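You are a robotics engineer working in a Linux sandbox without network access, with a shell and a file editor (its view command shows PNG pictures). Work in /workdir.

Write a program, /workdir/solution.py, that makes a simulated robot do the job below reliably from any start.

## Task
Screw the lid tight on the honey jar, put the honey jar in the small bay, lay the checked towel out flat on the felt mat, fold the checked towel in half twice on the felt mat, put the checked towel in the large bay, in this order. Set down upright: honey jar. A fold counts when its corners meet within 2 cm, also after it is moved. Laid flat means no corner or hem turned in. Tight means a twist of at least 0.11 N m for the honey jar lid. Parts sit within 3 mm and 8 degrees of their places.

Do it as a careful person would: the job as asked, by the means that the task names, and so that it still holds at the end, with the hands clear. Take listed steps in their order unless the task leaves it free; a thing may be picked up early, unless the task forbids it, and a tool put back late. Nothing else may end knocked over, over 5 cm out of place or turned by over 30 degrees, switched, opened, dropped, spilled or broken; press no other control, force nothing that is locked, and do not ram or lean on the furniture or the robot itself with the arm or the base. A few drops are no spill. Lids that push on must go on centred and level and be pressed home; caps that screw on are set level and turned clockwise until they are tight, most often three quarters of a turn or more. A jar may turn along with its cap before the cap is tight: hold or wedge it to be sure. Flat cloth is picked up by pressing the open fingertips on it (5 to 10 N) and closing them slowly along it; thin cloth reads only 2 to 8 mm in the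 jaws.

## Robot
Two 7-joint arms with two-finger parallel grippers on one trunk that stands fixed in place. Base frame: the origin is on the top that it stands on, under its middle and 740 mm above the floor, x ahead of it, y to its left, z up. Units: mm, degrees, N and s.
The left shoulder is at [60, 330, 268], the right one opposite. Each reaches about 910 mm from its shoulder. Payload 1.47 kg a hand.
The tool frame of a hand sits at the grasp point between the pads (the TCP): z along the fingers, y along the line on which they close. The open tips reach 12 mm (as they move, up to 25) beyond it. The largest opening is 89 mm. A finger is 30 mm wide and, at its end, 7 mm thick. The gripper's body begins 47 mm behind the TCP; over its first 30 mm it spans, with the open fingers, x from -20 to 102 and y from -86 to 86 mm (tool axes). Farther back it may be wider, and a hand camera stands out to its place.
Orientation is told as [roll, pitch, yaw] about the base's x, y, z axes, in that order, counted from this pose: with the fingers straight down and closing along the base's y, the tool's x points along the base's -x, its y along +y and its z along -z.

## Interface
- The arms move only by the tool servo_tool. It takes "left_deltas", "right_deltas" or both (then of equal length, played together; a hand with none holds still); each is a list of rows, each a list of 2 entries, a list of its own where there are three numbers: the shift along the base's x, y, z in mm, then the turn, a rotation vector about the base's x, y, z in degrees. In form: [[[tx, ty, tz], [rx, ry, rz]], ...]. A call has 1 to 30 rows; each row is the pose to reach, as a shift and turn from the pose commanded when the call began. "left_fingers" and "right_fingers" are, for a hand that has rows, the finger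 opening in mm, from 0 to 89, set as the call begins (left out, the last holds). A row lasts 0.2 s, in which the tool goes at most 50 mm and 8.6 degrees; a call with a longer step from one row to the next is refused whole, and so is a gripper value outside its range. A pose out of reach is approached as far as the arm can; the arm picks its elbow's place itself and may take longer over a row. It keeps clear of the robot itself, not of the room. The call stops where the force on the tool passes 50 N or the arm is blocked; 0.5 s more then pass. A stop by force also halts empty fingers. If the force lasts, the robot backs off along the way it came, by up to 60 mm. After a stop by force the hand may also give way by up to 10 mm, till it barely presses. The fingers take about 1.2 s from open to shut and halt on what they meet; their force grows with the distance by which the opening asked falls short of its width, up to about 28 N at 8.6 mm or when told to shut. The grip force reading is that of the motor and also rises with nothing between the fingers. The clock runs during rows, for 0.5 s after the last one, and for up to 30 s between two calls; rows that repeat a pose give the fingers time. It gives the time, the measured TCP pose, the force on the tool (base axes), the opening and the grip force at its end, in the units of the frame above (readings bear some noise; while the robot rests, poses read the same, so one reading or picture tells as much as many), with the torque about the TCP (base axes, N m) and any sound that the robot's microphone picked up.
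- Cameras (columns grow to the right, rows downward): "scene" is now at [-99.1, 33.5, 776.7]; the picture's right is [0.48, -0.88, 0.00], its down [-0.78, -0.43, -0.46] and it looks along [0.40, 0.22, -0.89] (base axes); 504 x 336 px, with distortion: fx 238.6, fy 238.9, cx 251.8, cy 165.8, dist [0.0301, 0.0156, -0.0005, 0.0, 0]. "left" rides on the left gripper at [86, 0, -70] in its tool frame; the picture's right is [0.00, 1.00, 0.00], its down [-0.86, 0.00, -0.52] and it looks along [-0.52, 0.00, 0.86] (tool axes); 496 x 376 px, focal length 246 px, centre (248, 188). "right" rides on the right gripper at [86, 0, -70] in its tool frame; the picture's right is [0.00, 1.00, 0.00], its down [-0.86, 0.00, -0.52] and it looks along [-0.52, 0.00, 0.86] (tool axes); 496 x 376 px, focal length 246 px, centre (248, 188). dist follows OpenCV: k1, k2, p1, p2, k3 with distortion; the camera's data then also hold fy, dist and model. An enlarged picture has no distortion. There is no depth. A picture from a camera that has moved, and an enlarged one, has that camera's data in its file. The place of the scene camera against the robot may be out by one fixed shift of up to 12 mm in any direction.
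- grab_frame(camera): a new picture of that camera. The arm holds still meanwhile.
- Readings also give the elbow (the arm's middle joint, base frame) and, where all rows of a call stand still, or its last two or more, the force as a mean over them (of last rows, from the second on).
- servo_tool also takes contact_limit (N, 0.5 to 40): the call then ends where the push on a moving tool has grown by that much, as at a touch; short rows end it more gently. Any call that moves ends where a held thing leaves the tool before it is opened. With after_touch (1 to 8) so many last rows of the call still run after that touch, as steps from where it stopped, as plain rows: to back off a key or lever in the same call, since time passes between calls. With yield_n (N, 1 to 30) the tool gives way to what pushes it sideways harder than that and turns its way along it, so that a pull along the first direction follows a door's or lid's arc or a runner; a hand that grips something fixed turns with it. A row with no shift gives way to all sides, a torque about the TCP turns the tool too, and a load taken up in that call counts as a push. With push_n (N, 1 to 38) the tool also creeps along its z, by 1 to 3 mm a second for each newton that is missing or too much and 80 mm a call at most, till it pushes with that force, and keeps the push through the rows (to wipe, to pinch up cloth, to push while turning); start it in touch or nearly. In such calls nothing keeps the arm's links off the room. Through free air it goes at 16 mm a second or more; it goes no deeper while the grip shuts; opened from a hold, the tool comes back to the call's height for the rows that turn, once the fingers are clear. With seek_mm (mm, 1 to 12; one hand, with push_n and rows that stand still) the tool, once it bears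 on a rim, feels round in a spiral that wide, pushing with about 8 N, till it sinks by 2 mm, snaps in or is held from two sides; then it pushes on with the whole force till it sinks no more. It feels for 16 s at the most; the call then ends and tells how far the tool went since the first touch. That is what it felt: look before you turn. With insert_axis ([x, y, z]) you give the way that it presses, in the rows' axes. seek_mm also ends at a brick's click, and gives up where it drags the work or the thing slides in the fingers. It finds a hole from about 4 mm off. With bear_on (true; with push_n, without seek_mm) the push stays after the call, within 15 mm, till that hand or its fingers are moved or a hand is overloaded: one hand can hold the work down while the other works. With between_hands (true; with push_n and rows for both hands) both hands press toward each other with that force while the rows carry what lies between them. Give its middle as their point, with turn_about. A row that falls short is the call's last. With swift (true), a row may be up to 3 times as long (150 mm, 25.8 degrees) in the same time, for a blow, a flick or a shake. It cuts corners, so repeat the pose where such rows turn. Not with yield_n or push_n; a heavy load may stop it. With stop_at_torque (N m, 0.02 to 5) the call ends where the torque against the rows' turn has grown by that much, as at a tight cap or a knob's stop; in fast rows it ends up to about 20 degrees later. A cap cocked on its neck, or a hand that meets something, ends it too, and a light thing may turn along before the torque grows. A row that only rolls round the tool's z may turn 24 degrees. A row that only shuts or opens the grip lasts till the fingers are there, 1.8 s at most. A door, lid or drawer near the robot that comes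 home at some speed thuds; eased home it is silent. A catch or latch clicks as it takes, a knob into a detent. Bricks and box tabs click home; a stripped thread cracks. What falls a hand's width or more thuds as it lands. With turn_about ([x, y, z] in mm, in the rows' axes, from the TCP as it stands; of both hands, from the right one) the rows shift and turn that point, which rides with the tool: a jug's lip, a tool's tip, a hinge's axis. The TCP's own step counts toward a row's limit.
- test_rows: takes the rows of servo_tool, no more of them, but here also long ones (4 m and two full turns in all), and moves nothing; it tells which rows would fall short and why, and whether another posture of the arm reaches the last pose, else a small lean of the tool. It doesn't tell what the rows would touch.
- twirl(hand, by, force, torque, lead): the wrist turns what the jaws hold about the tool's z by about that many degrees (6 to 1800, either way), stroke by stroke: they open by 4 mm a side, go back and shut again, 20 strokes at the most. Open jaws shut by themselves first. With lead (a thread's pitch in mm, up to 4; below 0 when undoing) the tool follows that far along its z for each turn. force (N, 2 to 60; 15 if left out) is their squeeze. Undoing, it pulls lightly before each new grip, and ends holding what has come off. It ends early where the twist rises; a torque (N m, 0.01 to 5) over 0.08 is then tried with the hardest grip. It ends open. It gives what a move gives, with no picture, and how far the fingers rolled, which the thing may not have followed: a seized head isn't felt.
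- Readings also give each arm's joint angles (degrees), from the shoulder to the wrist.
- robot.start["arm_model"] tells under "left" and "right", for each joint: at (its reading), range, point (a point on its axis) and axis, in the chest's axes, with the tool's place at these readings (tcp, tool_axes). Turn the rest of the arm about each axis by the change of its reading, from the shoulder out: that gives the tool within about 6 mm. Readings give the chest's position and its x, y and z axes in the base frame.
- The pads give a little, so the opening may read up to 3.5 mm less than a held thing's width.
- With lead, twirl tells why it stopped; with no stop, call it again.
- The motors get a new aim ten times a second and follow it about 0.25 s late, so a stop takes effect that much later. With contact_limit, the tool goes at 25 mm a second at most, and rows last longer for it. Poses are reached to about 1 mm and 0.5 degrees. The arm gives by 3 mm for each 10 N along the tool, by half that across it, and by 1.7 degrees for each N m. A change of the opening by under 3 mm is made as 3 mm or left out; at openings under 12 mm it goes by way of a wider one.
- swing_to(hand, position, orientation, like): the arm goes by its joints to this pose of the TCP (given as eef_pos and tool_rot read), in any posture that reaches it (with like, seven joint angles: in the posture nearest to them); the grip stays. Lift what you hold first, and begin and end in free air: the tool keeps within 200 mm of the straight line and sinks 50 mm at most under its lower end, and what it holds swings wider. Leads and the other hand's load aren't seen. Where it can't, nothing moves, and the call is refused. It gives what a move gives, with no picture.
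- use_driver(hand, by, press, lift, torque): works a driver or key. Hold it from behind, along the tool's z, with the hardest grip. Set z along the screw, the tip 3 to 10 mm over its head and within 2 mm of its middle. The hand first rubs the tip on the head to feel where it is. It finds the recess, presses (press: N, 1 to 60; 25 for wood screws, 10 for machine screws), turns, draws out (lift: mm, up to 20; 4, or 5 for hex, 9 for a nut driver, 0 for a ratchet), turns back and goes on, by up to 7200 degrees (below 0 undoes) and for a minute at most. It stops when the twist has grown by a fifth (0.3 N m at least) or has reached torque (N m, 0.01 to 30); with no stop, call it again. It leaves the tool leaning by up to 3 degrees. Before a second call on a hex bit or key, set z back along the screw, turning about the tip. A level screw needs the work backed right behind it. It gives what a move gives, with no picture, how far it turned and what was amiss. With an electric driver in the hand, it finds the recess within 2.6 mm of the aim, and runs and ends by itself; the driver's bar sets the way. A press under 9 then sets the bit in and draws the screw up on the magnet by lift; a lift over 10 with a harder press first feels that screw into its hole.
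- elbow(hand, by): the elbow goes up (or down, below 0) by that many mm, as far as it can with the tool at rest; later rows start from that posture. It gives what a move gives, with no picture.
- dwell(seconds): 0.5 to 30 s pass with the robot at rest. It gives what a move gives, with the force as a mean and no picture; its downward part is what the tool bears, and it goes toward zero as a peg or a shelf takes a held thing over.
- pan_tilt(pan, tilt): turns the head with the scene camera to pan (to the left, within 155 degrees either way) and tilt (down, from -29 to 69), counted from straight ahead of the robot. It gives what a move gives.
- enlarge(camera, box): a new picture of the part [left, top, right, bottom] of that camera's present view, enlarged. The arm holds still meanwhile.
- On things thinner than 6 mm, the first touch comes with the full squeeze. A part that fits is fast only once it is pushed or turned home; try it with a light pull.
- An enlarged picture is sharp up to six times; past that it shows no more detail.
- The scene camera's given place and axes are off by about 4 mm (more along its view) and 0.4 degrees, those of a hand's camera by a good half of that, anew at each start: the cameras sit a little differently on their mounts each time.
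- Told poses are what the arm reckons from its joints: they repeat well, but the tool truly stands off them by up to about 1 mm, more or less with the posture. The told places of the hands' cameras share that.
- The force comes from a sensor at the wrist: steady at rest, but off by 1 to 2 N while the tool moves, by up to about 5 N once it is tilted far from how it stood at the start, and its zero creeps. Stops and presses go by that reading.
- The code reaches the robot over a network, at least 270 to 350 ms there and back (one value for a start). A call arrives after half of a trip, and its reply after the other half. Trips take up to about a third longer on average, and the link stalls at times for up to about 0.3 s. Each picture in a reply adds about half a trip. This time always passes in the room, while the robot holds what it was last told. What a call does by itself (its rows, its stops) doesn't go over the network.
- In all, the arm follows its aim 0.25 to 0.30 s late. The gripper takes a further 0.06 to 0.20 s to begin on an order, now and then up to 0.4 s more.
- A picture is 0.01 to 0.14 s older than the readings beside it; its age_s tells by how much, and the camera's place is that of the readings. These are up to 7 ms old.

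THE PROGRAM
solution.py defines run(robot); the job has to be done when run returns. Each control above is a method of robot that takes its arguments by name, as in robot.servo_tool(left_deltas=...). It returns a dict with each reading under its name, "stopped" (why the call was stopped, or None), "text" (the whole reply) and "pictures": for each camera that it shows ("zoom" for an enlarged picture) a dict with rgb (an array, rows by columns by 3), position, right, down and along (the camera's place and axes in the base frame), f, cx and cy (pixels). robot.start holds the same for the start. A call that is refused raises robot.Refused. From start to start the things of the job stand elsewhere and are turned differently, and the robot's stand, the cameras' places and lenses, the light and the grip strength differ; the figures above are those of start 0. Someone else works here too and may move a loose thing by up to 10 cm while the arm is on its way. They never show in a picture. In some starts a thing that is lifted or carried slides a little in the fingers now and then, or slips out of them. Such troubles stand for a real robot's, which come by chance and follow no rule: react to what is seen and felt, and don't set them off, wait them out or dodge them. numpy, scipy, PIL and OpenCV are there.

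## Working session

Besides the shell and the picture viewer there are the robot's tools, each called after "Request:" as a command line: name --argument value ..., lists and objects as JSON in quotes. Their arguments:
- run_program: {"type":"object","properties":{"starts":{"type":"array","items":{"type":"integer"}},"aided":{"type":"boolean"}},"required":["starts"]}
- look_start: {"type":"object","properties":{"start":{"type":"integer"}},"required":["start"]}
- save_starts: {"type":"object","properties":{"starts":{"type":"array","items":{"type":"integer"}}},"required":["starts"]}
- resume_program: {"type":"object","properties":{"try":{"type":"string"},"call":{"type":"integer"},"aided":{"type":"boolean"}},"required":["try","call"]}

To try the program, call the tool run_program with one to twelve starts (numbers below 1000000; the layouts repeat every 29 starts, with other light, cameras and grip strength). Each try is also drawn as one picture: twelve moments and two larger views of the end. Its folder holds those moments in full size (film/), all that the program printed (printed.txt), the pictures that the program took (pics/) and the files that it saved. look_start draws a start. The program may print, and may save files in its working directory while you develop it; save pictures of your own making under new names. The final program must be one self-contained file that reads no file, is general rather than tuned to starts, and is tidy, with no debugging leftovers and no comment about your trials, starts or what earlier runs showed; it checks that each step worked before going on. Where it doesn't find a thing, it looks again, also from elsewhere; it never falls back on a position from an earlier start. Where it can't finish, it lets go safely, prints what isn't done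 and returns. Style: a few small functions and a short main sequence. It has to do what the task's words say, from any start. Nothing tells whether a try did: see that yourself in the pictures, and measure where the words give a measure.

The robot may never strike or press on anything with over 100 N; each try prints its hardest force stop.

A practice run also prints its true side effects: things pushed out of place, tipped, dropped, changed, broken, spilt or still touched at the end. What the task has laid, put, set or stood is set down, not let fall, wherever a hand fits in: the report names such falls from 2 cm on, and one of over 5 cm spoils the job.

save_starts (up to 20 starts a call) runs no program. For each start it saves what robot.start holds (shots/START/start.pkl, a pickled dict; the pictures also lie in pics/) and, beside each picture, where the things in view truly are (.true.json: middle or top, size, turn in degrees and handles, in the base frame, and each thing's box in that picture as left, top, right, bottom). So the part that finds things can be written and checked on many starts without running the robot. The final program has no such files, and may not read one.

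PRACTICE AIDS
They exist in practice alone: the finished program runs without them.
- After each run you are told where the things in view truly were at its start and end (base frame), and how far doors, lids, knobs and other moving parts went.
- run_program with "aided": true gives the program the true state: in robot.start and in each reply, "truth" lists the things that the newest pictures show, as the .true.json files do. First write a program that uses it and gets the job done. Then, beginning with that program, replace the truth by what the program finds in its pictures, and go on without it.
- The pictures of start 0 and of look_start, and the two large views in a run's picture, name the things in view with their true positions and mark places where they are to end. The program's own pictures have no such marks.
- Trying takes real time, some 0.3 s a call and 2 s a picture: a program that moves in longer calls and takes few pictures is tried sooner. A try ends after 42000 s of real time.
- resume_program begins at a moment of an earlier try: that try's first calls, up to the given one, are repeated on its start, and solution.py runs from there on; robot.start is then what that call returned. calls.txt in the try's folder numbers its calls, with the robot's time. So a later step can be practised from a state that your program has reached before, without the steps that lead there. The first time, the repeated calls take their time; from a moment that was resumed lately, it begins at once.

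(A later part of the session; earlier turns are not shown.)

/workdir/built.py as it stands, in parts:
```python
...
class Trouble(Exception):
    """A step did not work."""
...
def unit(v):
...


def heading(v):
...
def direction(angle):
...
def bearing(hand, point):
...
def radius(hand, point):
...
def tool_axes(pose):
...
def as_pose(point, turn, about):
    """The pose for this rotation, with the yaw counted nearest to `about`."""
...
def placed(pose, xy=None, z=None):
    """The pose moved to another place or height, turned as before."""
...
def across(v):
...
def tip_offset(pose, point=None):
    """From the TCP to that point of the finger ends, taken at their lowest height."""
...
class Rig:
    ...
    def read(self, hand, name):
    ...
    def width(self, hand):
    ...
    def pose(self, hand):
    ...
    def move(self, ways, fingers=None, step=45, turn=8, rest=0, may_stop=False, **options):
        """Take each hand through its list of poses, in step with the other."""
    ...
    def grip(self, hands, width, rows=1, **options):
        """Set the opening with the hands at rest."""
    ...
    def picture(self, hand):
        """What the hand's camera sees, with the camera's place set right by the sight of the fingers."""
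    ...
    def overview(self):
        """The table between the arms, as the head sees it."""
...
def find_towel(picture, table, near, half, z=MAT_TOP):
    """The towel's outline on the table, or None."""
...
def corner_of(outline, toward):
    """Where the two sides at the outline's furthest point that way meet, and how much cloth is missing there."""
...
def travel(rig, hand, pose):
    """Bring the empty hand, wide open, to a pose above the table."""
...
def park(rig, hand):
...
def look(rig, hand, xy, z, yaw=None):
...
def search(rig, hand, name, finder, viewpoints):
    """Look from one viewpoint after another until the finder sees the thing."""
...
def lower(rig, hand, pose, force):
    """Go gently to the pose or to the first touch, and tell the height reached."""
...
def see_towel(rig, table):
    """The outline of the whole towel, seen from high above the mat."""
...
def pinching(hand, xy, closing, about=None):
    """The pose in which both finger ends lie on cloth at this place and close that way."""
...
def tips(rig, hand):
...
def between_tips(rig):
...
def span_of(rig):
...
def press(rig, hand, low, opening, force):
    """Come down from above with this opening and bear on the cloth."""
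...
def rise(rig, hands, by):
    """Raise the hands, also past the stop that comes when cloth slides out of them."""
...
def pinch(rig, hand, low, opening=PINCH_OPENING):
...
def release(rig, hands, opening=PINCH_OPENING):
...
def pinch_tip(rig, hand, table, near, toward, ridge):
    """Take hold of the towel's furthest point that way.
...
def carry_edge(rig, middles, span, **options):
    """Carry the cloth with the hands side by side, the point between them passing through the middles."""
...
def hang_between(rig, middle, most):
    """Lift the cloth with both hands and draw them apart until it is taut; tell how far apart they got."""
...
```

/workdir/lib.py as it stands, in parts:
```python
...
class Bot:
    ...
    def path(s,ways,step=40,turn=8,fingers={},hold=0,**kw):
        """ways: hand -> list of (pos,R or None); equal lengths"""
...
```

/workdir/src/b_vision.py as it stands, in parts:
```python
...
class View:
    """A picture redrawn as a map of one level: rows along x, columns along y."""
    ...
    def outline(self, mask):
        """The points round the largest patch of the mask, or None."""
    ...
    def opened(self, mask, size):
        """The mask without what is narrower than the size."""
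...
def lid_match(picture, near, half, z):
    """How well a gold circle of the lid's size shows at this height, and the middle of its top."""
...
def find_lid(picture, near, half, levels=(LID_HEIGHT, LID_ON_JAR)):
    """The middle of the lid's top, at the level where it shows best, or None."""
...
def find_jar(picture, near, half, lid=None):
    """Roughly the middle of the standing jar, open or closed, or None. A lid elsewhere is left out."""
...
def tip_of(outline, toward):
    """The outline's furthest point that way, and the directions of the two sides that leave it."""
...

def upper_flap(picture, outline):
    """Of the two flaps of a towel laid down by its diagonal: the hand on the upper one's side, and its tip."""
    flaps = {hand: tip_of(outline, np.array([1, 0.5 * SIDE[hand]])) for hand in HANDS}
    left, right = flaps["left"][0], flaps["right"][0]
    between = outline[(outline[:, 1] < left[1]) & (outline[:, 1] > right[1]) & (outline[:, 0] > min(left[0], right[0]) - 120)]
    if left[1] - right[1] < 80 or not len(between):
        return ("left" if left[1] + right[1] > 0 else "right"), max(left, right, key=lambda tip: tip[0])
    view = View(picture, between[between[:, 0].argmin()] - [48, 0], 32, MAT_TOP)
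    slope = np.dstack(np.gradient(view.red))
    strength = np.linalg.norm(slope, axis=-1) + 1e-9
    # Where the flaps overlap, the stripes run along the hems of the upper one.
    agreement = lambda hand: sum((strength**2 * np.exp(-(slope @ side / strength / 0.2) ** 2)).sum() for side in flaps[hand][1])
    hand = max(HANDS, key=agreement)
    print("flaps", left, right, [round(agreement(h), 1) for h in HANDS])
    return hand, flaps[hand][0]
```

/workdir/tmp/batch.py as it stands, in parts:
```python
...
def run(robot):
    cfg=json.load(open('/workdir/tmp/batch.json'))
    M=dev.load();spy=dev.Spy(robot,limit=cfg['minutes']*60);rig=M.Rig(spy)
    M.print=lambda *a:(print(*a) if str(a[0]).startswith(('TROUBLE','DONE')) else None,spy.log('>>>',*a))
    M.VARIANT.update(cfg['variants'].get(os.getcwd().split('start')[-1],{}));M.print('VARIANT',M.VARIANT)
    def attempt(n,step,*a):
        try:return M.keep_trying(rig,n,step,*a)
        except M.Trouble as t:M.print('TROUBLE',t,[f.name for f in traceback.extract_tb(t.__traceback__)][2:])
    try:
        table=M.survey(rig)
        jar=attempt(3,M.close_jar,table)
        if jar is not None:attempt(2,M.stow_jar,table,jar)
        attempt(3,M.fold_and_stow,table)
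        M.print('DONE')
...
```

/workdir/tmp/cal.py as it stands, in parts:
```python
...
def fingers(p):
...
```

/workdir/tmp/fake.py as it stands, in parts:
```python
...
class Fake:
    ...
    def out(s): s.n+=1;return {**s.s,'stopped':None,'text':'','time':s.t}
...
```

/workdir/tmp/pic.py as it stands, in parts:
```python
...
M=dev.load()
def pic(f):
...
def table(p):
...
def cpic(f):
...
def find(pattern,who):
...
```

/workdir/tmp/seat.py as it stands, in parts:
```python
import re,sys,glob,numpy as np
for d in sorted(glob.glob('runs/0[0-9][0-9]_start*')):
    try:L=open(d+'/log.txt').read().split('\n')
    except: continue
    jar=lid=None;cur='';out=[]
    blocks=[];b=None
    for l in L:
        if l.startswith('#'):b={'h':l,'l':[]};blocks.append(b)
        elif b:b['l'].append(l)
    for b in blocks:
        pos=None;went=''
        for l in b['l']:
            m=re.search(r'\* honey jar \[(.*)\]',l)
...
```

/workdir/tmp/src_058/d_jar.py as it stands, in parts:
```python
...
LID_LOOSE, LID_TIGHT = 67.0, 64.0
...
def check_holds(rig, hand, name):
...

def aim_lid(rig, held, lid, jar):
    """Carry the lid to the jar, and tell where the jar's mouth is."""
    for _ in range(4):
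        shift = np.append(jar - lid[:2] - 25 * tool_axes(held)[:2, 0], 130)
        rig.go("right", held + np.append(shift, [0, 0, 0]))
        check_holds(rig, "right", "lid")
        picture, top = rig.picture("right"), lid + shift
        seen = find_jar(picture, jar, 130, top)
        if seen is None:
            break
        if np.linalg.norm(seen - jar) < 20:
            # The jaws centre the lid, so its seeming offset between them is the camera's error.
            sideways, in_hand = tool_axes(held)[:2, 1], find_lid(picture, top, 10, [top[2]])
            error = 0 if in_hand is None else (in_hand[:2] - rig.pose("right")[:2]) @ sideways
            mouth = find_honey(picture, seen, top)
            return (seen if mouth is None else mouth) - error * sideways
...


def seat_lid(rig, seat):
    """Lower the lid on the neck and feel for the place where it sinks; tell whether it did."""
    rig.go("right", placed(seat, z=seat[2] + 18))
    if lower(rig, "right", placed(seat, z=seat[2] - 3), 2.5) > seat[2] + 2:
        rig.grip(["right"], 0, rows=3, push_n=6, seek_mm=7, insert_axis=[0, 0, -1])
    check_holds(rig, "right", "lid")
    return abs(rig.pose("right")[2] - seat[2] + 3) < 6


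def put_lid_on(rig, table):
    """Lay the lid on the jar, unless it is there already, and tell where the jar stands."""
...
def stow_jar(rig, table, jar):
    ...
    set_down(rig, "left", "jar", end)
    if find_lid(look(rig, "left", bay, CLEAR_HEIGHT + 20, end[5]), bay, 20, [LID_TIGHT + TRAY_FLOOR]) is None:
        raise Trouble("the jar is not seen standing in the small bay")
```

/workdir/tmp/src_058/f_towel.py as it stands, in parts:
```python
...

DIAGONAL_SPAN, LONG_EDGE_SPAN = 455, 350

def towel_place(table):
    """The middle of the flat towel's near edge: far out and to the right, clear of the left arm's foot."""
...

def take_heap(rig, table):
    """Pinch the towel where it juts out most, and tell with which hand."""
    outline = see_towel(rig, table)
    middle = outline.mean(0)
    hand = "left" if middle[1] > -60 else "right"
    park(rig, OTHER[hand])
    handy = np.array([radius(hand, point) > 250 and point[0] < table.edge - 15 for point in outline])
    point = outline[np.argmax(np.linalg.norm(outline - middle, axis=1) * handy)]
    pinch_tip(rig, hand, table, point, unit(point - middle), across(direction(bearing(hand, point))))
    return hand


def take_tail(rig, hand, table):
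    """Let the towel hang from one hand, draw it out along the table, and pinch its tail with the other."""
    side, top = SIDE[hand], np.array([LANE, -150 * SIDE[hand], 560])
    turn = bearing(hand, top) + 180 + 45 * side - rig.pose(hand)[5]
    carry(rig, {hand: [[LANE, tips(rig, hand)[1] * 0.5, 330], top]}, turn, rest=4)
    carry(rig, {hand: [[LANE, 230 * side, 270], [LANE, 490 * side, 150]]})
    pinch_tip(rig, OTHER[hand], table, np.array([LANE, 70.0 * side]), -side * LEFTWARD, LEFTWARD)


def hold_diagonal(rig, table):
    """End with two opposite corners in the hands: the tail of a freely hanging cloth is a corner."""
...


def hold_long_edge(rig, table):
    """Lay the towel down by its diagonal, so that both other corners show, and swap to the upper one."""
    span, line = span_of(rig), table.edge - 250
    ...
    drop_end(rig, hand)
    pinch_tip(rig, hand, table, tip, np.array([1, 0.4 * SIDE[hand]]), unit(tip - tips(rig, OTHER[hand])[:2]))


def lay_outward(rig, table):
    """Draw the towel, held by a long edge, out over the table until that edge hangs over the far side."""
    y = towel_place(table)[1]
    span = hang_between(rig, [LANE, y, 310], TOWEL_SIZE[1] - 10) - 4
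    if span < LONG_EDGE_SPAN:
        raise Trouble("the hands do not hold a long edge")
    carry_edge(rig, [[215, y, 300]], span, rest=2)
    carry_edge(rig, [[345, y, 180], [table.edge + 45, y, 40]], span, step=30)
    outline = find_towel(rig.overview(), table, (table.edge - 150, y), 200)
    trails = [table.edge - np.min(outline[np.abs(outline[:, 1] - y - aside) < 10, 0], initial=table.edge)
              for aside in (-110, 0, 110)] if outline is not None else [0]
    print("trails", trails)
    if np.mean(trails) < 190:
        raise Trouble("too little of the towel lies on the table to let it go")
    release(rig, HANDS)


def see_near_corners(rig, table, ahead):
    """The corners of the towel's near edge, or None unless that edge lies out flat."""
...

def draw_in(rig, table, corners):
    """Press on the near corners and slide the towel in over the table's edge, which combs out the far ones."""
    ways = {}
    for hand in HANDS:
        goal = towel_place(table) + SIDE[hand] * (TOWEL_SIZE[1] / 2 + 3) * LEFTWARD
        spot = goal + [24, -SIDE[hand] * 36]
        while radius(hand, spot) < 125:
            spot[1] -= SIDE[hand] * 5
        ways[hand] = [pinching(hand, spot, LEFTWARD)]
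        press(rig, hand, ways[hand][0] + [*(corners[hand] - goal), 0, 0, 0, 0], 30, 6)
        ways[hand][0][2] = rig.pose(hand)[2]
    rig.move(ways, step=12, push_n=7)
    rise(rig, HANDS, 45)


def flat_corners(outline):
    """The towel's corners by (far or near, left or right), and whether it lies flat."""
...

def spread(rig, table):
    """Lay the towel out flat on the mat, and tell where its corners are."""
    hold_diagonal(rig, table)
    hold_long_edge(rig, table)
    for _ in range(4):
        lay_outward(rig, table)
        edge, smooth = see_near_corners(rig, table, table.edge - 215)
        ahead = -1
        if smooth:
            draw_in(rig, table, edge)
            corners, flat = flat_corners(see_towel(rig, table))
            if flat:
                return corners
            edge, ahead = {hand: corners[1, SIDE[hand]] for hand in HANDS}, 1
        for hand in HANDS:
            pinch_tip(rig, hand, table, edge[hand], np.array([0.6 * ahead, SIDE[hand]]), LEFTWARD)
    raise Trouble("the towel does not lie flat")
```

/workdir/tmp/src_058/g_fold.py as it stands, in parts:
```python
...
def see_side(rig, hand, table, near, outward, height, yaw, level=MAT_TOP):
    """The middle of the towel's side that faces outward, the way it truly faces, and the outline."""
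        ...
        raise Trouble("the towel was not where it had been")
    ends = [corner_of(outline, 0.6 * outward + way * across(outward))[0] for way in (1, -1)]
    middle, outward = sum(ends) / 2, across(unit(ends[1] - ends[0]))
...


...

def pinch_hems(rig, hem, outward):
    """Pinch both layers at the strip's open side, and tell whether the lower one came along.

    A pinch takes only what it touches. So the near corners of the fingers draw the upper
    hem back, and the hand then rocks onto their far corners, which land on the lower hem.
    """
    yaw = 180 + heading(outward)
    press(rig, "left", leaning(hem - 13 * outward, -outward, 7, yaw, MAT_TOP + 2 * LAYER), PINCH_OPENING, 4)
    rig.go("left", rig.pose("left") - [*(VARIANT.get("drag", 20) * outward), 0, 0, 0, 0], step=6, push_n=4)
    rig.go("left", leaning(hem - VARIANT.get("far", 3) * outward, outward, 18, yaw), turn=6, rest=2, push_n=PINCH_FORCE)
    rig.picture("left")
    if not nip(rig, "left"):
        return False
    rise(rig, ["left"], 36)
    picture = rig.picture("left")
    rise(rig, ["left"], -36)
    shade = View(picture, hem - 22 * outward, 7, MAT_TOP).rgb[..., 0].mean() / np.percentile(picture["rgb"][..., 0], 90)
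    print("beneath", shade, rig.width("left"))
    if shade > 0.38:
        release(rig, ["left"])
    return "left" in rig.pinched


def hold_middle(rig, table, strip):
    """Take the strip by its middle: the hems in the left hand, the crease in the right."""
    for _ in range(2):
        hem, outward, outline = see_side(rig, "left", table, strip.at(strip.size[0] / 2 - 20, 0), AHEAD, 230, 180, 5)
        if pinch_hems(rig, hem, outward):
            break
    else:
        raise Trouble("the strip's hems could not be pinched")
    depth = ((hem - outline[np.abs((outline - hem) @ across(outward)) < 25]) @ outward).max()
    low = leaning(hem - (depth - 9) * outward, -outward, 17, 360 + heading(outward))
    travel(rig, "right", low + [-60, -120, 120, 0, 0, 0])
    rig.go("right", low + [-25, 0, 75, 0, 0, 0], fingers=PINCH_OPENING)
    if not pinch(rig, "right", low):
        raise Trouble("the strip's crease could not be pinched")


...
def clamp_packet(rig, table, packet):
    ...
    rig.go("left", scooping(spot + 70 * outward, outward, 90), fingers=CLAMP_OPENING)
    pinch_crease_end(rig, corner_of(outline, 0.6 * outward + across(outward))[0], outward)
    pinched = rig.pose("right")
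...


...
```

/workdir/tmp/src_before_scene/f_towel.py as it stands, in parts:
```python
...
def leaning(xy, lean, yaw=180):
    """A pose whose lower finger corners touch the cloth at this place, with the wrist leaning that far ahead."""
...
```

View /workdir/tmp/m.png

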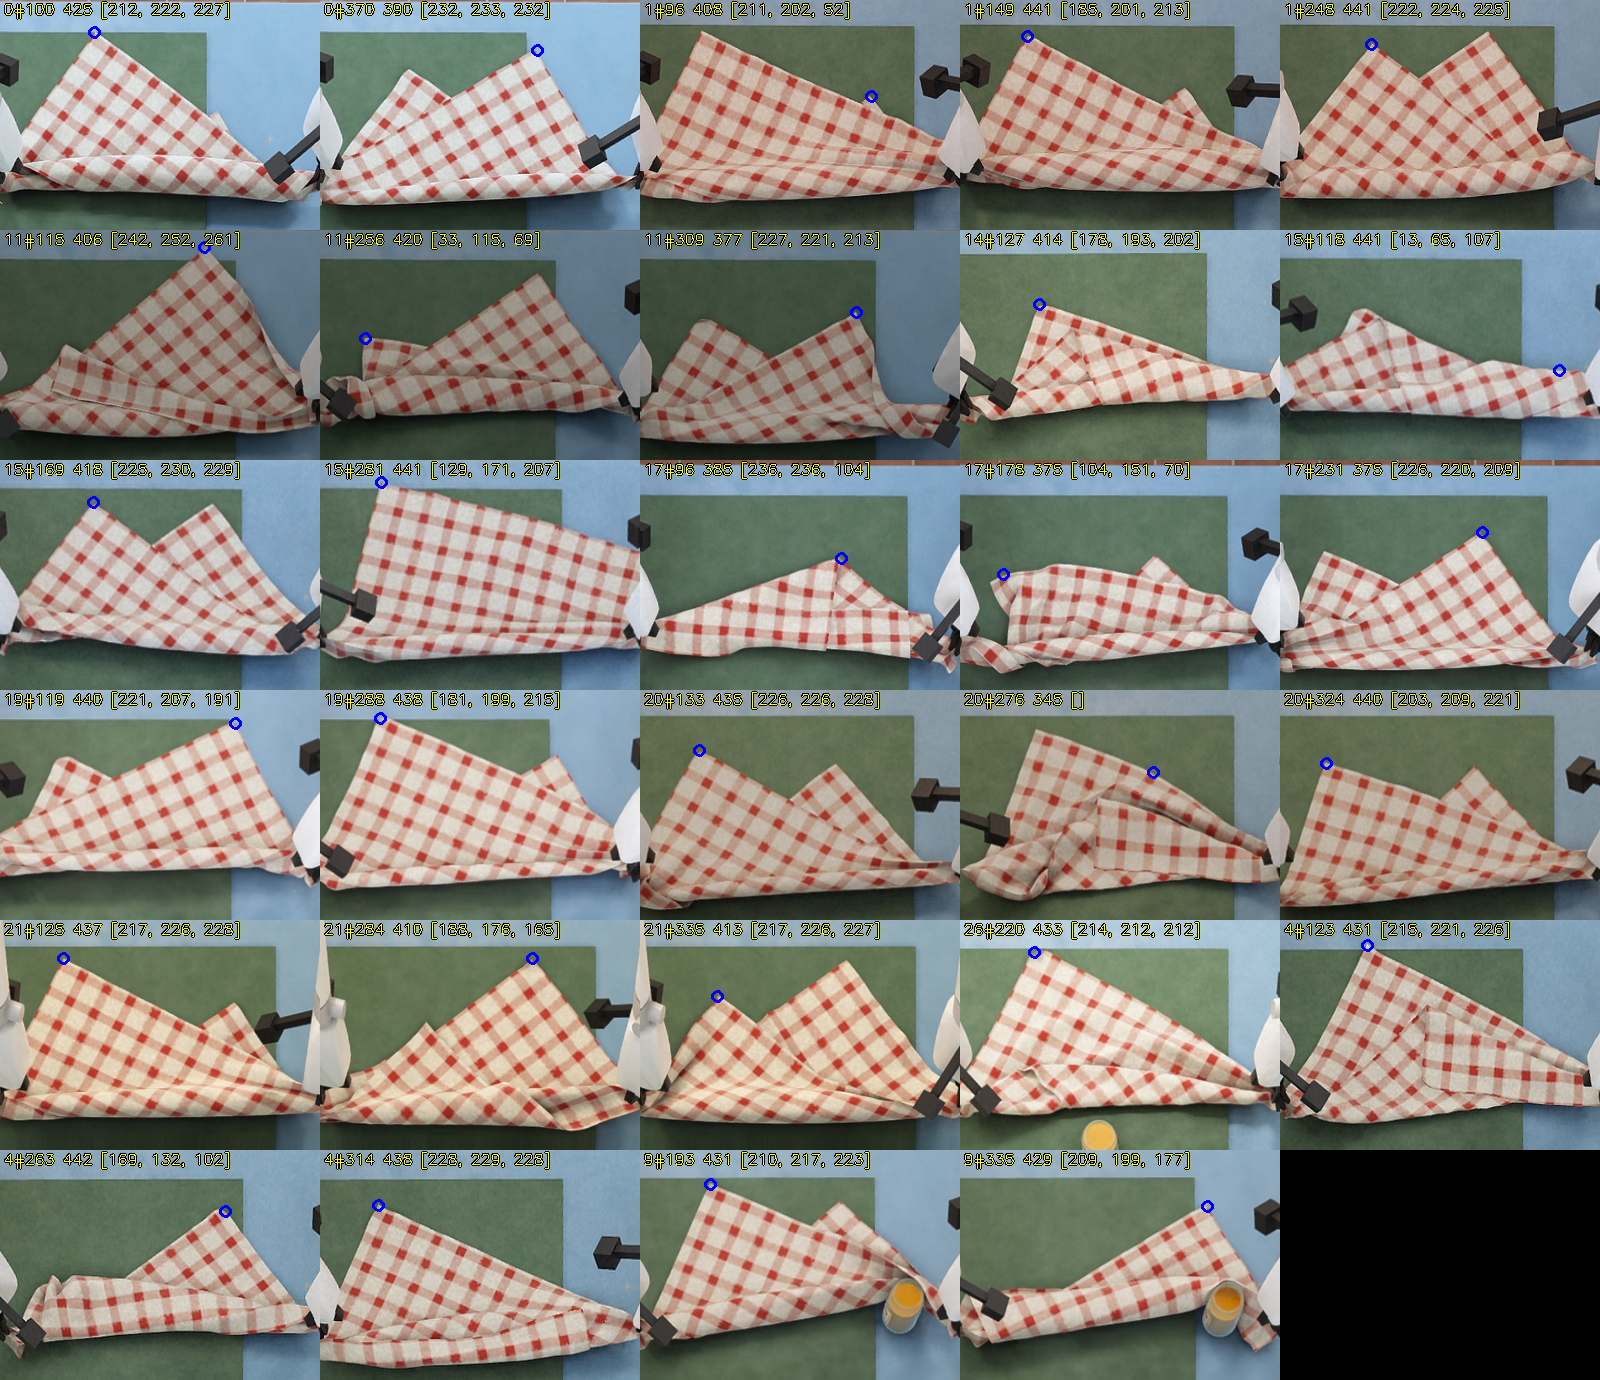

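```bash
cd /workdir && python3 - <<'E'
import re
def sub(p,a,b):
    s=open(p).read();assert a in s,(p,a);open(p,'w').write(s.replace(a,b,1))
def func(p,name,new):
    s=open(p).read();m=re.search(r'def %s\(.*?(?=\n\n\n|\Z)'%name,s,flags=re.S);assert m,name
    open(p,'w').write(s[:m.start()]+new.strip('\n')+('\n' if m.end()==len(s) else '')+s[m.end():])
open('tmp/ed.py','w').write('''import re
def sub(p,a,b):
    p='/workdir/src/'+p;s=open(p).read();assert a in s,(p,a);open(p,'w').write(s.replace(a,b,1))
def func(p,name,new):
    p='/workdir/src/'+p;s=open(p).read();m=re.search(r'def %s\\(.*?(?=\\n\\n\\n|\\Z)'%name,s,flags=re.S);assert m,name
    open(p,'w').write(s[:m.start()]+new.strip('\\n')+('\\n' if m.end()==len(s) else '')+s[m.end():])
''')
# ---- jar
func('src/d_jar.py','aim_lid','''
def aim_lid(rig, held, lid, jar):
    """Carry the lid to the jar, and tell where exactly the jar stands."""
    for _ in range(4):
        shift = np.append(jar - lid[:2] - 25 * tool_axes(held)[:2, 0], 130)
        rig.go("right", held + np.append(shift, [0, 0, 0]))
        check_holds(rig, "right", "lid")
        seen = find_jar(rig.picture("right"), jar, 130, lid + shift)
        if seen is None:
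            break
        if np.linalg.norm(seen - jar) < 20:
            return seen
        jar = seen
    raise Trouble("the jar was not where it had been")
''')
func('src/d_jar.py','seat_lid','''
def seat_lid(rig, seat):
    """Lower the lid on the neck and feel for the place where it sinks; tell whether it did."""
    rig.go("right", placed(seat, z=seat[2] + 18))
    if lower(rig, "right", placed(seat, z=seat[2] - 3), 2.5) > seat[2] + 0.5:
        rig.grip(["right"], 0, rows=3, push_n=6, seek_mm=5, insert_axis=[0, 0, -1])
    check_holds(rig, "right", "lid")
    rig.picture("right")
    return -7 < rig.pose("right")[2] - seat[2] < 0.7
''')
sub('src/d_jar.py','''    if find_lid(look(rig, "left", bay, CLEAR_HEIGHT + 20, end[5]), bay, 20, [LID_TIGHT + TRAY_FLOOR]) is None:
''','''    if lid_match(look(rig, "left", bay, CLEAR_HEIGHT + 20, end[5]), bay, 20, LID_TIGHT + TRAY_FLOOR)[0] < 0.45:
''')
# ---- vision
func('src/b_vision.py','upper_flap','''
def upper_flap(picture, outline):
    """Of the two flaps of a towel laid down by its diagonal: the hand on the upper one's side, and its tip."""
    flaps = {hand: tip_of(outline, np.array([1, 0.5 * SIDE[hand]])) for hand in HANDS}
    left, right = flaps["left"][0], flaps["right"][0]
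    shorter, longer = sorted((left, right), key=lambda tip: tip[0])
    between = outline[(outline[:, 1] < left[1]) & (outline[:, 1] > right[1]) & (outline[:, 0] > shorter[0] - 120)]
    notch = between[between[:, 0].argmin()] if len(between) else shorter
    if left[1] - right[1] < 80 or longer[0] - shorter[0] > 70 or shorter[0] - notch[0] < 15:
        return ("left" if longer[1] > 0 else "right"), longer
    slope = np.dstack(np.gradient(View(picture, notch - [48, 0], 32, MAT_TOP).red))
    strength = np.linalg.norm(slope, axis=-1) + 1e-9
    # Where the flaps overlap, the stripes run along the hems of the upper one.
    agreement = lambda hand: sum((strength**2 * np.exp(-(slope @ side / strength / 0.2) ** 2)).sum() for side in flaps[hand][1])
    hand = max(HANDS, key=agreement)
    return hand, flaps[hand][0]


def cloth_ahead(picture, point, outward, lines):
    """How far the cloth seems to reach out beyond the point, at its level, along lines that far aside."""
    view = View(picture, point, 45, point[2], 0.5)
    cloth = view.opened((view.red > -0.05) & (view.rgb[..., 0] > 55), 2)
    ahead, aside = ((view.xy - point[:2]) @ axis for axis in (outward, across(outward)))
    return min(ahead[cloth & (np.abs(aside - line) < 3)].max(initial=-45) for line in lines)


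def area(outline):
    return cv2.contourArea(np.float32(outline))
''')
E
cat > tmp/z.py <<'E'
import sys;sys.path.insert(0,'/workdir/tmp')
from pic import *
from scipy.spatial.transform import Rotation as R
for f in find('runs/058*/my/*.json',lambda w:w[0]=='pinch_hems')+find('runs/042*/my/*.json',lambda w:w[0]=='pinch_hems'):
    p=cpic(f);st=p['state'];pose=M.as_pose(st['left_eef_pos'],R.from_euler('xyz',st['left_tool_rot'],degrees=True),180)
    pt=pose[:3]+M.tip_offset(pose,[15,0,24.5]);o=M.unit(M.tool_axes(pose)[:2,0])
    print(f,st['left_gripper_width'],pt,[round(M.cloth_ahead(p,pt,o,[l]),1) for l in(-36,-14,0,14,36)])
E
python3 tmp/z.py
```

```text
runs/058_start11/my/193_left.png 44.1 [505.  122.2   2.5] [np.float64(-8.5), np.float64(-11.8), np.float64(-13.0), np.float64(-13.1), np.float64(-10.5)]
runs/058_start11/my/207_left.png 44.7 [502.8 120.1   2.3] [np.float64(-14.5), np.float64(-17.3), np.float64(-17.0), np.float64(-19.7), np.float64(-16.5)]
runs/058_start14/my/205_left.png 44.3 [495.7 113.6   4.2] [np.float64(3.5), np.float64(3.5), np.float64(2.0), np.float64(0.0), np.float64(-5.0)]
runs/058_start14/my/219_left.png 44.3 [492.5 121.8   3.6] [np.float64(3.1), np.float64(4.2), np.float64(4.6), np.float64(3.8), np.float64(2.5)]
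runs/058_start14/my/223_left.png 3.1 [491.4 123.7  52.9] [np.float64(43.7), np.float64(34.6), np.float64(19.4), np.float64(24.4), np.float64(39.5)]
runs/058_start19/my/227_left.png 44.3 [502.5 103.5   2.4] [np.float64(-9.8), np.float64(-9.9), np.float64(-9.5), np.float64(-9.1), np.float64(-8.6)]
runs/058_start19/my/240_left.png 44.3 [488.2 104.9   2.2] [np.float64(-9.8), np.float64(-10.9), np.float64(-10.0), np.float64(-10.1), np.float64(-7.2)]
runs/058_start19/my/366_left.png 44.0 [501.8 107.8   2.4] [np.float64(-10.4), np.float64(-12.5), np.float64(-11.4), np.float64(-10.8), np.float64(-10.4)]
runs/058_start19/my/379_left.png 43.5 [486.7 106.8   2.3] [np.float64(-7.3), np.float64(-10.9), np.float64(-10.4), np.float64(-10.0), np.float64(-8.7)]
runs/058_start20/my/211_left.png 44.9 [495.6  63.2   3.8] [np.float64(-4.6), np.float64(-4.5), np.float64(-3.0), np.float64(-2.0), np.float64(-0.4)]
runs/058_start20/my/225_left.png 44.6 [487.5  54.    3. ] [np.float64(-16.6), np.float64(-6.1), np.float64(-12.6), np.float64(-8.8), np.float64(-4.5)]
runs/058_start20/my/229_left.png 2.0 [486.   54.8  50.2] [np.float64(44.1), np.float64(39.0), np.float64(35.4), np.float64(40.1), np.float64(43.6)]
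runs/058_start4/my/201_left.png 43.5 [499.1 105.8   2.3] [np.float64(-14.2), np.float64(-20.9), np.float64(-19.5), np.float64(-18.6), np.float64(-16.3)]
runs/058_start4/my/214_left.png 44.0 [488.3 107.4   2. ] [np.float64(-16.7), np.float64(-23.7), np.float64(-23.9), np.float64(-23.3), np.float64(-19.3)]
runs/058_start9/my/271_left.png 44.5 [501.  120.7   2.4] [np.float64(-14.4), np.float64(-19.4), np.float64(-22.5), np.float64(-22.0), np.float64(-20.1)]
runs/058_start9/my/284_left.png 44.5 [487.1 121.    2.5] [np.float64(-18.1), np.float64(-23.0), np.float64(-22.5), np.float64(-21.9), np.float64(-18.4)]
runs/042_start3/my/008_left.png 44.3 [512.6 119.3   2.2] [np.float64(0.9), np.float64(0.2), np.float64(0.0), np.float64(0.3), np.float64(1.2)]
runs/042_start3/my/012_left.png 4.3 [509.4 119.7  49.6] [np.float64(34.4), np.float64(18.2), np.float64(4.5), np.float64(22.8), np.float64(39.1)]
runs/042_start3/my/024_left.png 44.0 [512.1 118.2   3.4] [np.float64(4.1), np.float64(1.8), np.float64(-10.5), np.float64(3.7), np.float64(5.0)]
runs/042_start3/my/028_left.png 4.3 [510.8 118.3  51.2] [np.float64(44.5), np.float64(23.2), np.float64(11.0), np.float64(28.3), np.float64(44.1)]
```

```bash
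cd /workdir && cat > tmp/e1.py <<'E'
import sys;sys.path.insert(0,'/workdir/tmp')
from ed import *
func('f_towel.py','take_heap','''
def take_heap(rig, table):
    """Pinch the towel where it juts out most, or on its top if it is in layers there, and tell with which hand."""
    outline = see_towel(rig, table)
    middle, box = outline.mean(0), Box(outline)
    hand = "left" if middle[1] > -60 else "right"
    park(rig, OTHER[hand])
    handy = np.array([radius(hand, point) > 250 and point[0] < table.edge - 15 for point in outline])
    point = outline[np.argmax(np.linalg.norm(outline - middle, axis=1) * handy)]
    if area(outline) < 0.85 * box.size.prod():
        pinch_tip(rig, hand, table, point, unit(point - middle), across(direction(bearing(hand, point))))
        if rig.width(hand) < 5:
            return hand
        release(rig, [hand])
    low = pinching(hand, 0.55 * point + 0.45 * middle, box.axes[1])
    if not pinch(rig, hand, placed(low, z=low[2] + 8), 60):
        raise Trouble("the towel could not be pinched")
    return hand
''')
func('f_towel.py','hold_diagonal','''
def leave_to(rig, hand):
    """Let the towel that both hands hold hang from this one alone."""
    if tips(rig, hand)[2] < 100:
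        x, y, _ = between_tips(rig)
        carry_edge(rig, [[(x + LANE + 40) / 2, y / 2, 200], [LANE + 40, 0, 320]], max(span_of(rig) - 12, 200))
    release(rig, [OTHER[hand]])
    park(rig, OTHER[hand])


def hold_diagonal(rig, table, hand):
    """End with two opposite corners in the hands: the tail of a freely hanging cloth is a corner."""
    for _ in range(4):
        take_tail(rig, hand, table)
        if span_of(rig) > 330 and hang_between(rig, [LANE + 40, 0, 320], DIAGONAL_SPAN + 15) > DIAGONAL_SPAN:
            return
        hand = OTHER[hand]
        leave_to(rig, hand)
    raise Trouble("the towel did not come untangled")
''')
sub('f_towel.py','''    """Lay the towel down by its diagonal, so that both other corners show, and swap to the upper one."""''',
'''    """Lay the towel down by its diagonal, so that both other corners show; tell which hand swapped to the upper one."""''')
sub('f_towel.py','''unit(tip - tips(rig, OTHER[hand])[:2]))
''','''unit(tip - tips(rig, OTHER[hand])[:2]))
    return hand
''')
func('f_towel.py','lay_outward','''
def lay_outward(rig, table):
    """Draw the towel out over the table until the held edge hangs over the far side; let go if it has unfolded."""
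    y = towel_place(table)[1]
    span = hang_between(rig, [LANE, y, 310], TOWEL_SIZE[1] - 10) - 4
    if span < LONG_EDGE_SPAN:
        return False
    carry_edge(rig, [[215, y, 300]], span, rest=2)
    carry_edge(rig, [[345, y, 180], [table.edge + 45, y, 40]], span, step=30)
    outline = find_towel(rig.overview(), table, (table.edge - 150, y), 200)
    trails = [table.edge - np.min(outline[np.abs(outline[:, 1] - y - aside) < 10, 0], initial=table.edge)
              for aside in (-110, 0, 110)] if outline is not None else [0]
    print("trails", trails)
    if np.mean(trails) < 190 or min(trails) < 140:
        return False
    release(rig, HANDS)
    return True
''')
func('f_towel.py','draw_in','''
def draw_in(rig, table, corners):
    """Press on the near corners and slide the towel in over the table's edge, which combs out the far ones."""
    goals = {}
    for hand in HANDS:
        goal = towel_place(table) + SIDE[hand] * (TOWEL_SIZE[1] / 2 + 3) * LEFTWARD
        goals[hand] = pinching(hand, goal + [30, -SIDE[hand] * 36], LEFTWARD)
        press(rig, hand, goals[hand] + [*(corners[hand] - goal), 0, 0, 0, 0], 30, 6)
    for share in (0, 1 / 4, 1 / 3, 1 / 2, 1):
        ways = {}
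        for hand in HANDS:
            pose, spare = rig.pose(hand), rig.read(hand, "force")[2] - SLIDE_FORCE
            ways[hand] = [placed(pose + share * (goals[hand] - pose), z=pose[2] + np.clip(0.2 * spare, -1.5, 1.5))]
        rig.move(ways, step=12)
    rise(rig, HANDS, 45)
''')
sub('f_towel.py','DIAGONAL_SPAN, LONG_EDGE_SPAN = 455, 350','DIAGONAL_SPAN, LONG_EDGE_SPAN, SLIDE_FORCE = 455, 350, 9')
sub('f_towel.py','cv2.contourArea(np.float32(outline))','area(outline)')
func('f_towel.py','spread','''
def spread(rig, table):
    """Lay the towel out flat on the mat, and tell where its corners are."""
    hand = take_heap(rig, table)
    for _ in range(4):
        hold_diagonal(rig, table, hand)
        hand = hold_long_edge(rig, table)
        for relaid in range(4):
            if not lay_outward(rig, table):
                break
            edge, smooth = see_near_corners(rig, table, table.edge - 215)
            ahead = -1
            if smooth:
                draw_in(rig, table, edge)
                corners, flat = flat_corners(see_towel(rig, table))
                if flat:
                    return corners
                edge, ahead = {side: corners[1, SIDE[side]] for side in HANDS}, 1
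            for side in HANDS:
                pinch_tip(rig, side, table, edge[side], np.array([0.6 * ahead, SIDE[side]]), LEFTWARD)
        leave_to(rig, hand)
    raise Trouble("the towel does not lie flat")
''')
sub('g_fold.py','ends = [corner_of(outline, 0.6 * outward + way * across(outward))[0] for way in (1, -1)]','ends = [outline[np.argmax(outline @ (0.6 * outward + way * across(outward)))] for way in (1, -1)]')
sub('g_fold.py','cv2.contourArea(np.float32(outline))','area(outline)')
sub('g_fold.py','corner_of(outline, 0.6 * outward + across(outward))[0]','tip_of(outline, 0.8 * outward + across(outward))[0]')
func('g_fold.py','pinch_hems','''
def pinch_hems(rig, hem, outward):
    """Pinch both layers at the strip's open side, and tell whether the lower one came along.

    The fingers first draw the upper hem back. Either the lower one clings to it, or it is
    left bare for the far corners of the fingers.
    """
    yaw = 180 + heading(outward)
    press(rig, "left", leaning(hem - 14 * outward, -outward, 7, yaw, MAT_TOP + 2 * LAYER), PINCH_OPENING, 4)
    rig.go("left", rig.pose("left") - [*(VARIANT.get("drag", 20) * outward), 0, 0, 0, 0], step=6, push_n=4)
    rise(rig, ["left"], 15)
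    moved = cloth_ahead(rig.picture("left"), np.append(hem, MAT_TOP), outward, (-14, 14))
    if not pinch(rig, "left", leaning(hem + (moved - VARIANT.get("far", 6)) * outward, outward, 18, yaw)):
        return False
    rise(rig, ["left"], 26)
    beneath = cloth_ahead(rig.picture("left"), tips(rig, "left") + [*(6 * outward), 0], outward, (-6, 0, 6))
    rise(rig, ["left"], -26)
    print("beneath", beneath, rig.width("left"), moved)
    if beneath > 21:
        release(rig, ["left"])
    return "left" in rig.pinched
''')
func('g_fold.py','hold_middle','''
def hold_middle(rig, table, strip):
    """Take the strip by its middle: the hems in the left hand, the crease in the right."""
    for _ in range(3):
        hem, outward, outline = see_side(rig, "left", table, strip.at(strip.size[0] / 2 - 20, 0), AHEAD, 230, 180, 5)
        if pinch_hems(rig, hem, outward):
            break
    else:
        raise Trouble("the strip's hems could not be pinched")
    depth = ((hem - outline[np.abs((outline - hem) @ across(outward)) < 25]) @ outward).max()
    for inset in (14, 20, 26):
        if pinch_from_near(rig, leaning(hem - (depth - inset) * outward, -outward, 17, 360 + heading(outward))):
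            return
    raise Trouble("the strip's crease could not be pinched")
''')
sub('g_fold.py','def hold_middle','''def pinch_from_near(rig, low, opening=PINCH_OPENING):
    """Pinch with the right hand, which comes in from the robot's side, past the left one."""
    if np.linalg.norm(low[:3] - rig.pose("right")[:3]) > 100:
        travel(rig, "right", low + [-60, -120, 120, 0, 0, 0])
        rig.go("right", low + [-25, 0, 75, 0, 0, 0], fingers=opening)
    return pinch(rig, "right", low, opening)


def hold_middle''')
sub('g_fold.py','''        travel(rig, "right", low + [-60, -120, 120, 0, 0, 0])
        rig.go("right", low + [-25, 0, 75, 0, 0, 0], fingers=opening)
        if pinch(rig, "right", low, opening):
''','''        if pinch_from_near(rig, low, opening):
''')
E
python3 tmp/e1.py && cat tmp/fake.py | head -80 && cat tmp/sum.py
```

```text
# dry run with a kinematic stand-in, to catch plain coding errors
import sys,os,pickle;sys.path.insert(0,'/workdir');os.chdir('/workdir/tmp')
import dev,numpy as np,vis,glob
from scipy.spatial.transform import Rotation as R
M=dev.load()
class B(M.Box):
    def __init__(s,c,size): s.centre=np.array(c,float);s.size=np.array(size,float);s.axes=np.eye(2)
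class Fake:
    class Refused(Exception):pass
    def __init__(s):
        s.start=pickle.load(open('/workdir/shots/0/start.pkl','rb'));s.s={k:v for k,v in s.start.items() if k.startswith(('left','right'))};s.t=0;s.w=50;s.tq=0;s.n=0
    def setp(s,h,p,r):
        s.s[h+'_eef_pos']=list(p);s.s[h+'_tool_rot']=list(r.as_euler('xyz',degrees=True))
    def out(s): s.n+=1;return {**s.s,'stopped':None,'text':'','time':s.t}
    def servo_tool(s,**k):
        for h in M.HANDS:
            rows=k.get(h+'_deltas')
            if not rows: continue
            assert len(rows)<=30
            P=np.array([[0,0,0]]+[r[0] for r in rows]);Q=R.from_rotvec([[0,0,0]]+[r[1] for r in rows],degrees=True)
            assert np.linalg.norm(np.diff(P,axis=0),axis=1).max()<=50
            d=np.degrees((Q[1:]*Q[:-1].inv()).magnitude()).max();assert d<=8.6 or 'push_n' in k,d
            s.setp(h,np.add(s.s[h+'_eef_pos'],rows[-1][0]),Q[-1]*R.from_euler('xyz',s.s[h+'_tool_rot'],degrees=True))
            j=list(s.s[h+'_joint angles']);j[6]+=M.SIDE[h]*sum((Q[i+1]*Q[i].inv()).as_rotvec(degrees=True)[2] for i in range(len(rows)));s.s[h+'_joint angles']=j
            if h+'_fingers' in k: s.s[h+'_gripper_width']=k[h+'_fingers'] or s.w
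            if 'push_n' in k: s.s[h+'_force']=[0,0,-2.2]
            if 'stop_at_torque' in k: s.s[h+'_ft_torque']=[0,0,.2]
        s.t+=len(k.get('left_deltas') or k['right_deltas'])*.2+.9
        return s.out()
    def swing_to(s,hand,position,orientation,like):
        s.setp(hand,position,R.from_euler('xyz',orientation,degrees=True));s.s[hand+'_joint angles']=like;s.t+=3.5;return s.out()
    def grab_frame(s,camera): return {'pictures':{camera:None}}
import warnings;warnings.simplefilter('ignore')
f=Fake();rig=M.Rig(f);mat=B((265,110),(410,550));tray=B((275,535),(400,244))
M.find_mat=lambda p:mat;M.find_tray=lambda p:tray
M.find_lid=lambda p,near,half,levels=(12,):np.array([200.,-200,levels[0]]) if half>200 else np.array([*near[:2],levels[0]],float)
M.find_honey=lambda p,near,lid:np.array(near[:2],float)
M.find_jar=lambda p,near,half,lid=None:np.array([230.,-300]) if half>200 else np.array(near[:2],float)
def rect(c,a,b): 
    k=np.array([[a,b],[a,-b],[-a,-b],[-a,b],[a,b]])/2+c;return np.vstack([np.linspace(k[i],k[i+1],200)[:-1] for i in range(4)])
S={'o':rect([310,70],300,450)}
M.find_towel=lambda p,tray,near,half:S['o']
M.Rig.picture=lambda s,h:None;M.Rig.overview=lambda s:None
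M.upper_flap=lambda p,o:('right',np.array([480.,-90]))
def see_tip(rig,hand,tray,near,toward):
    M.look(rig,hand,near,220);return rect(near-np.where(toward>=0,1,-1)*[100,100],200,200)
M.see_tip=see_tip
M.View=lambda *a:type('V',(),{'rgb':np.zeros((3,3,3))})
M.Rig.picture=lambda s,h:{'rgb':np.ones((3,3,3))}
Fake.dwell=lambda s,**k:s.out()
M.find_towel=lambda p,tray,near,half,z=0:S['o']
if __name__=='__main__':
    f.w=50;S['o']=rect([310,70],333,460)
    table=M.survey(rig);jar=M.close_jar(rig,table);M.stow_jar(rig,table,jar);print(f.t,f.n);f.w=4
    corners=M.spread(rig,table);print(f.t)
    cs=M.check_size
    M.check_size=lambda *a:(S.update(o=rect([385,70],170,460)),cs(*a))[1]
    strip=M.fold_lengthwise(rig,table,corners)
    M.check_size=lambda *a:(S.update(o=rect([340,100],170,235)),cs(*a))[1]
    M.clamp_packet(rig,table,M.fold_across(rig,table,strip));M.lay_in_bay(rig,table.tray);print(f.t,f.n);M.check_size=cs;M.let_go(rig)
# sum.py run [starts] : one line of events per start
import sys,glob,re,json,numpy as np
run=sys.argv[1];only=sys.argv[2:]
for d in sorted(glob.glob(f'/workdir/runs/{run}_start*'),key=lambda d:int(d.split('start')[-1])):
    s=d.split('start')[-1]
    if only and s not in only:continue
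    out=[];n='';C=None
    for l in open(d+'/log.txt'):
        if l.startswith('#'):n=l.split()[0]
        if '* checked towel' in l:C=np.array(json.loads(l.split('checked towel')[1].split(' open')[0]))
        if not l.startswith('>>>'):continue
        l=re.sub(r'np\.float64\(([^)]*)\)',r'\1',l[4:].strip());w=l.split()[0];N=[float(x) for x in re.findall(r'-?\d+\.?\d*',l)]
        D=lambda i,j:int(np.linalg.norm(C[i]-C[j]))
        if w in('VARIANT','side'):continue
        if w=='span':out.append(f'sp{N[0]:.0f}')
        elif w=='flaps':out.append('fl')
        elif w=='trails':out.append('tr'+'/'.join(f'{x:.0f}' for x in N))
        elif w=='near':out.append(f'{n}near{np.hypot(N[0]-N[2],N[1]-N[3]):.0f}:{N[-2]:.0f},{N[-1]:.0f}')
        elif w=='flat':out.append(f'{n}flat{N[0]:.2f}:'+','.join(f'{x:.0f}' for x in N[1:5])+f':{max(N[5:]):.0f}')
        elif w=='first':out.append(f'{n}FIRST{N[2]:.0f}x{N[3]:.0f}(true {D(1,2)},{D(0,3)})')
        elif w in('second','clamp','laid'):out.append(f'{n}{w.upper()}'+('%.0fx%.0f'%(N[2],N[3]) if w=='second' else ''.join(map(str,N[:1])))+f'(gap {max(D(i,j) for i in range(4) for j in range(4))})')
        elif w=='beneath':out.append(f'ben{N[0]:.2f}')
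        else:out.append(f'{n}<{l.replace("fold_and_stow: ","")[:48]}>')
    print(f'== {s}:',' '.join(out))
```

```bash
cd /workdir && python3 - <<'E'
s=open('tmp/fake.py').read()
s=s.replace("M.find_honey=lambda p,near,lid:np.array(near[:2],float)\n","M.cloth_ahead=lambda *a:3.\nM.lid_match=lambda *a:(.8,None)\n")
s=s.replace("            if 'push_n' in k: s.s[h+'_force']=[0,0,-2.2]\n","            if 'push_n' in k: s.s[h+'_force']=[0,0,-2.2]\n")
open('tmp/fake.py','w').write(s)
s=open('tmp/sum.py').read()
s=s.replace("out.append(f'ben{N[0]:.2f}')","out.append(f'{n}ben{N[0]:.0f}/w{N[1]}/m{N[2]:.0f}')")
s=s.replace("elif w=='flaps':out.append('fl')","elif w=='flaps':pass")
open('tmp/sum.py','w').write(s)
import json
S=[24,25,27,28,31,34,35,41,45,51,52,55]
json.dump({'minutes':105,'variants':{str(s):({'turn':-90} if i%2 else {}) for i,s in enumerate(S)}},open('tmp/batch.json','w'))
E
python3 tmp/fake.py 2>&1 | tail -20; python3 -c "
import sys;sys.path.insert(0,'tmp')
from pic import *
M.print=lambda *a:None
for f in ['runs/058_start1/my/096_zoom.png','runs/058_start11/my/256_zoom.png','runs/058_start20/my/276_zoom.png','runs/058_start21/my/335_zoom.png','runs/058_start1/my/248_zoom.png','runs/058_start26/my/220_zoom.png']:
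    p=pic(f);T=table(p);print(f,M.upper_flap(p,M.find_towel(p,T,(T.edge-100,0),180)))
"; diff solution.py tmp/batch.py
```

```text
121.59999999999992 66
span 470.0
span 442.0
trails [np.float64(356.5), np.float64(356.5), np.float64(356.5)]
near {'left': array([285., 297.]), 'right': array([ 285., -155.])} [np.float64(0.0), np.float64(0.0)]
flat 1.043 [8. 8. 8. 8.] [0. 0. 0. 0.]
239.59999999999994
side [array([143.5, 300. ]), array([476.5, 300. ])]
side [array([ 476.5, -160. ]), array([ 143.5, -160. ])]
span 444.0
first [385.  70.] [170. 460.] 1.0000001658564304
side [array([470., 300.]), array([ 470., -160.])]
beneath 3.0 4 3.0
second [340. 100.] [170. 235.] 1.0000001298620513
side [array([255. , 217.5]), array([425. , 217.5])]
clamp 4
laid
399.7000000000005 212
runs/058_start1/my/096_zoom.png ('left', array([476., 148.]))
runs/058_start11/my/256_zoom.png ('right', array([509., -91.]))
runs/058_start20/my/276_zoom.png ('left', array([511., 124.]))
runs/058_start21/my/335_zoom.png ('left', array([358., 123.]))
runs/058_start1/my/248_zoom.png ('left', array([456., 102.]))
runs/058_start26/my/220_zoom.png ('left', array([474., 128.]))
```

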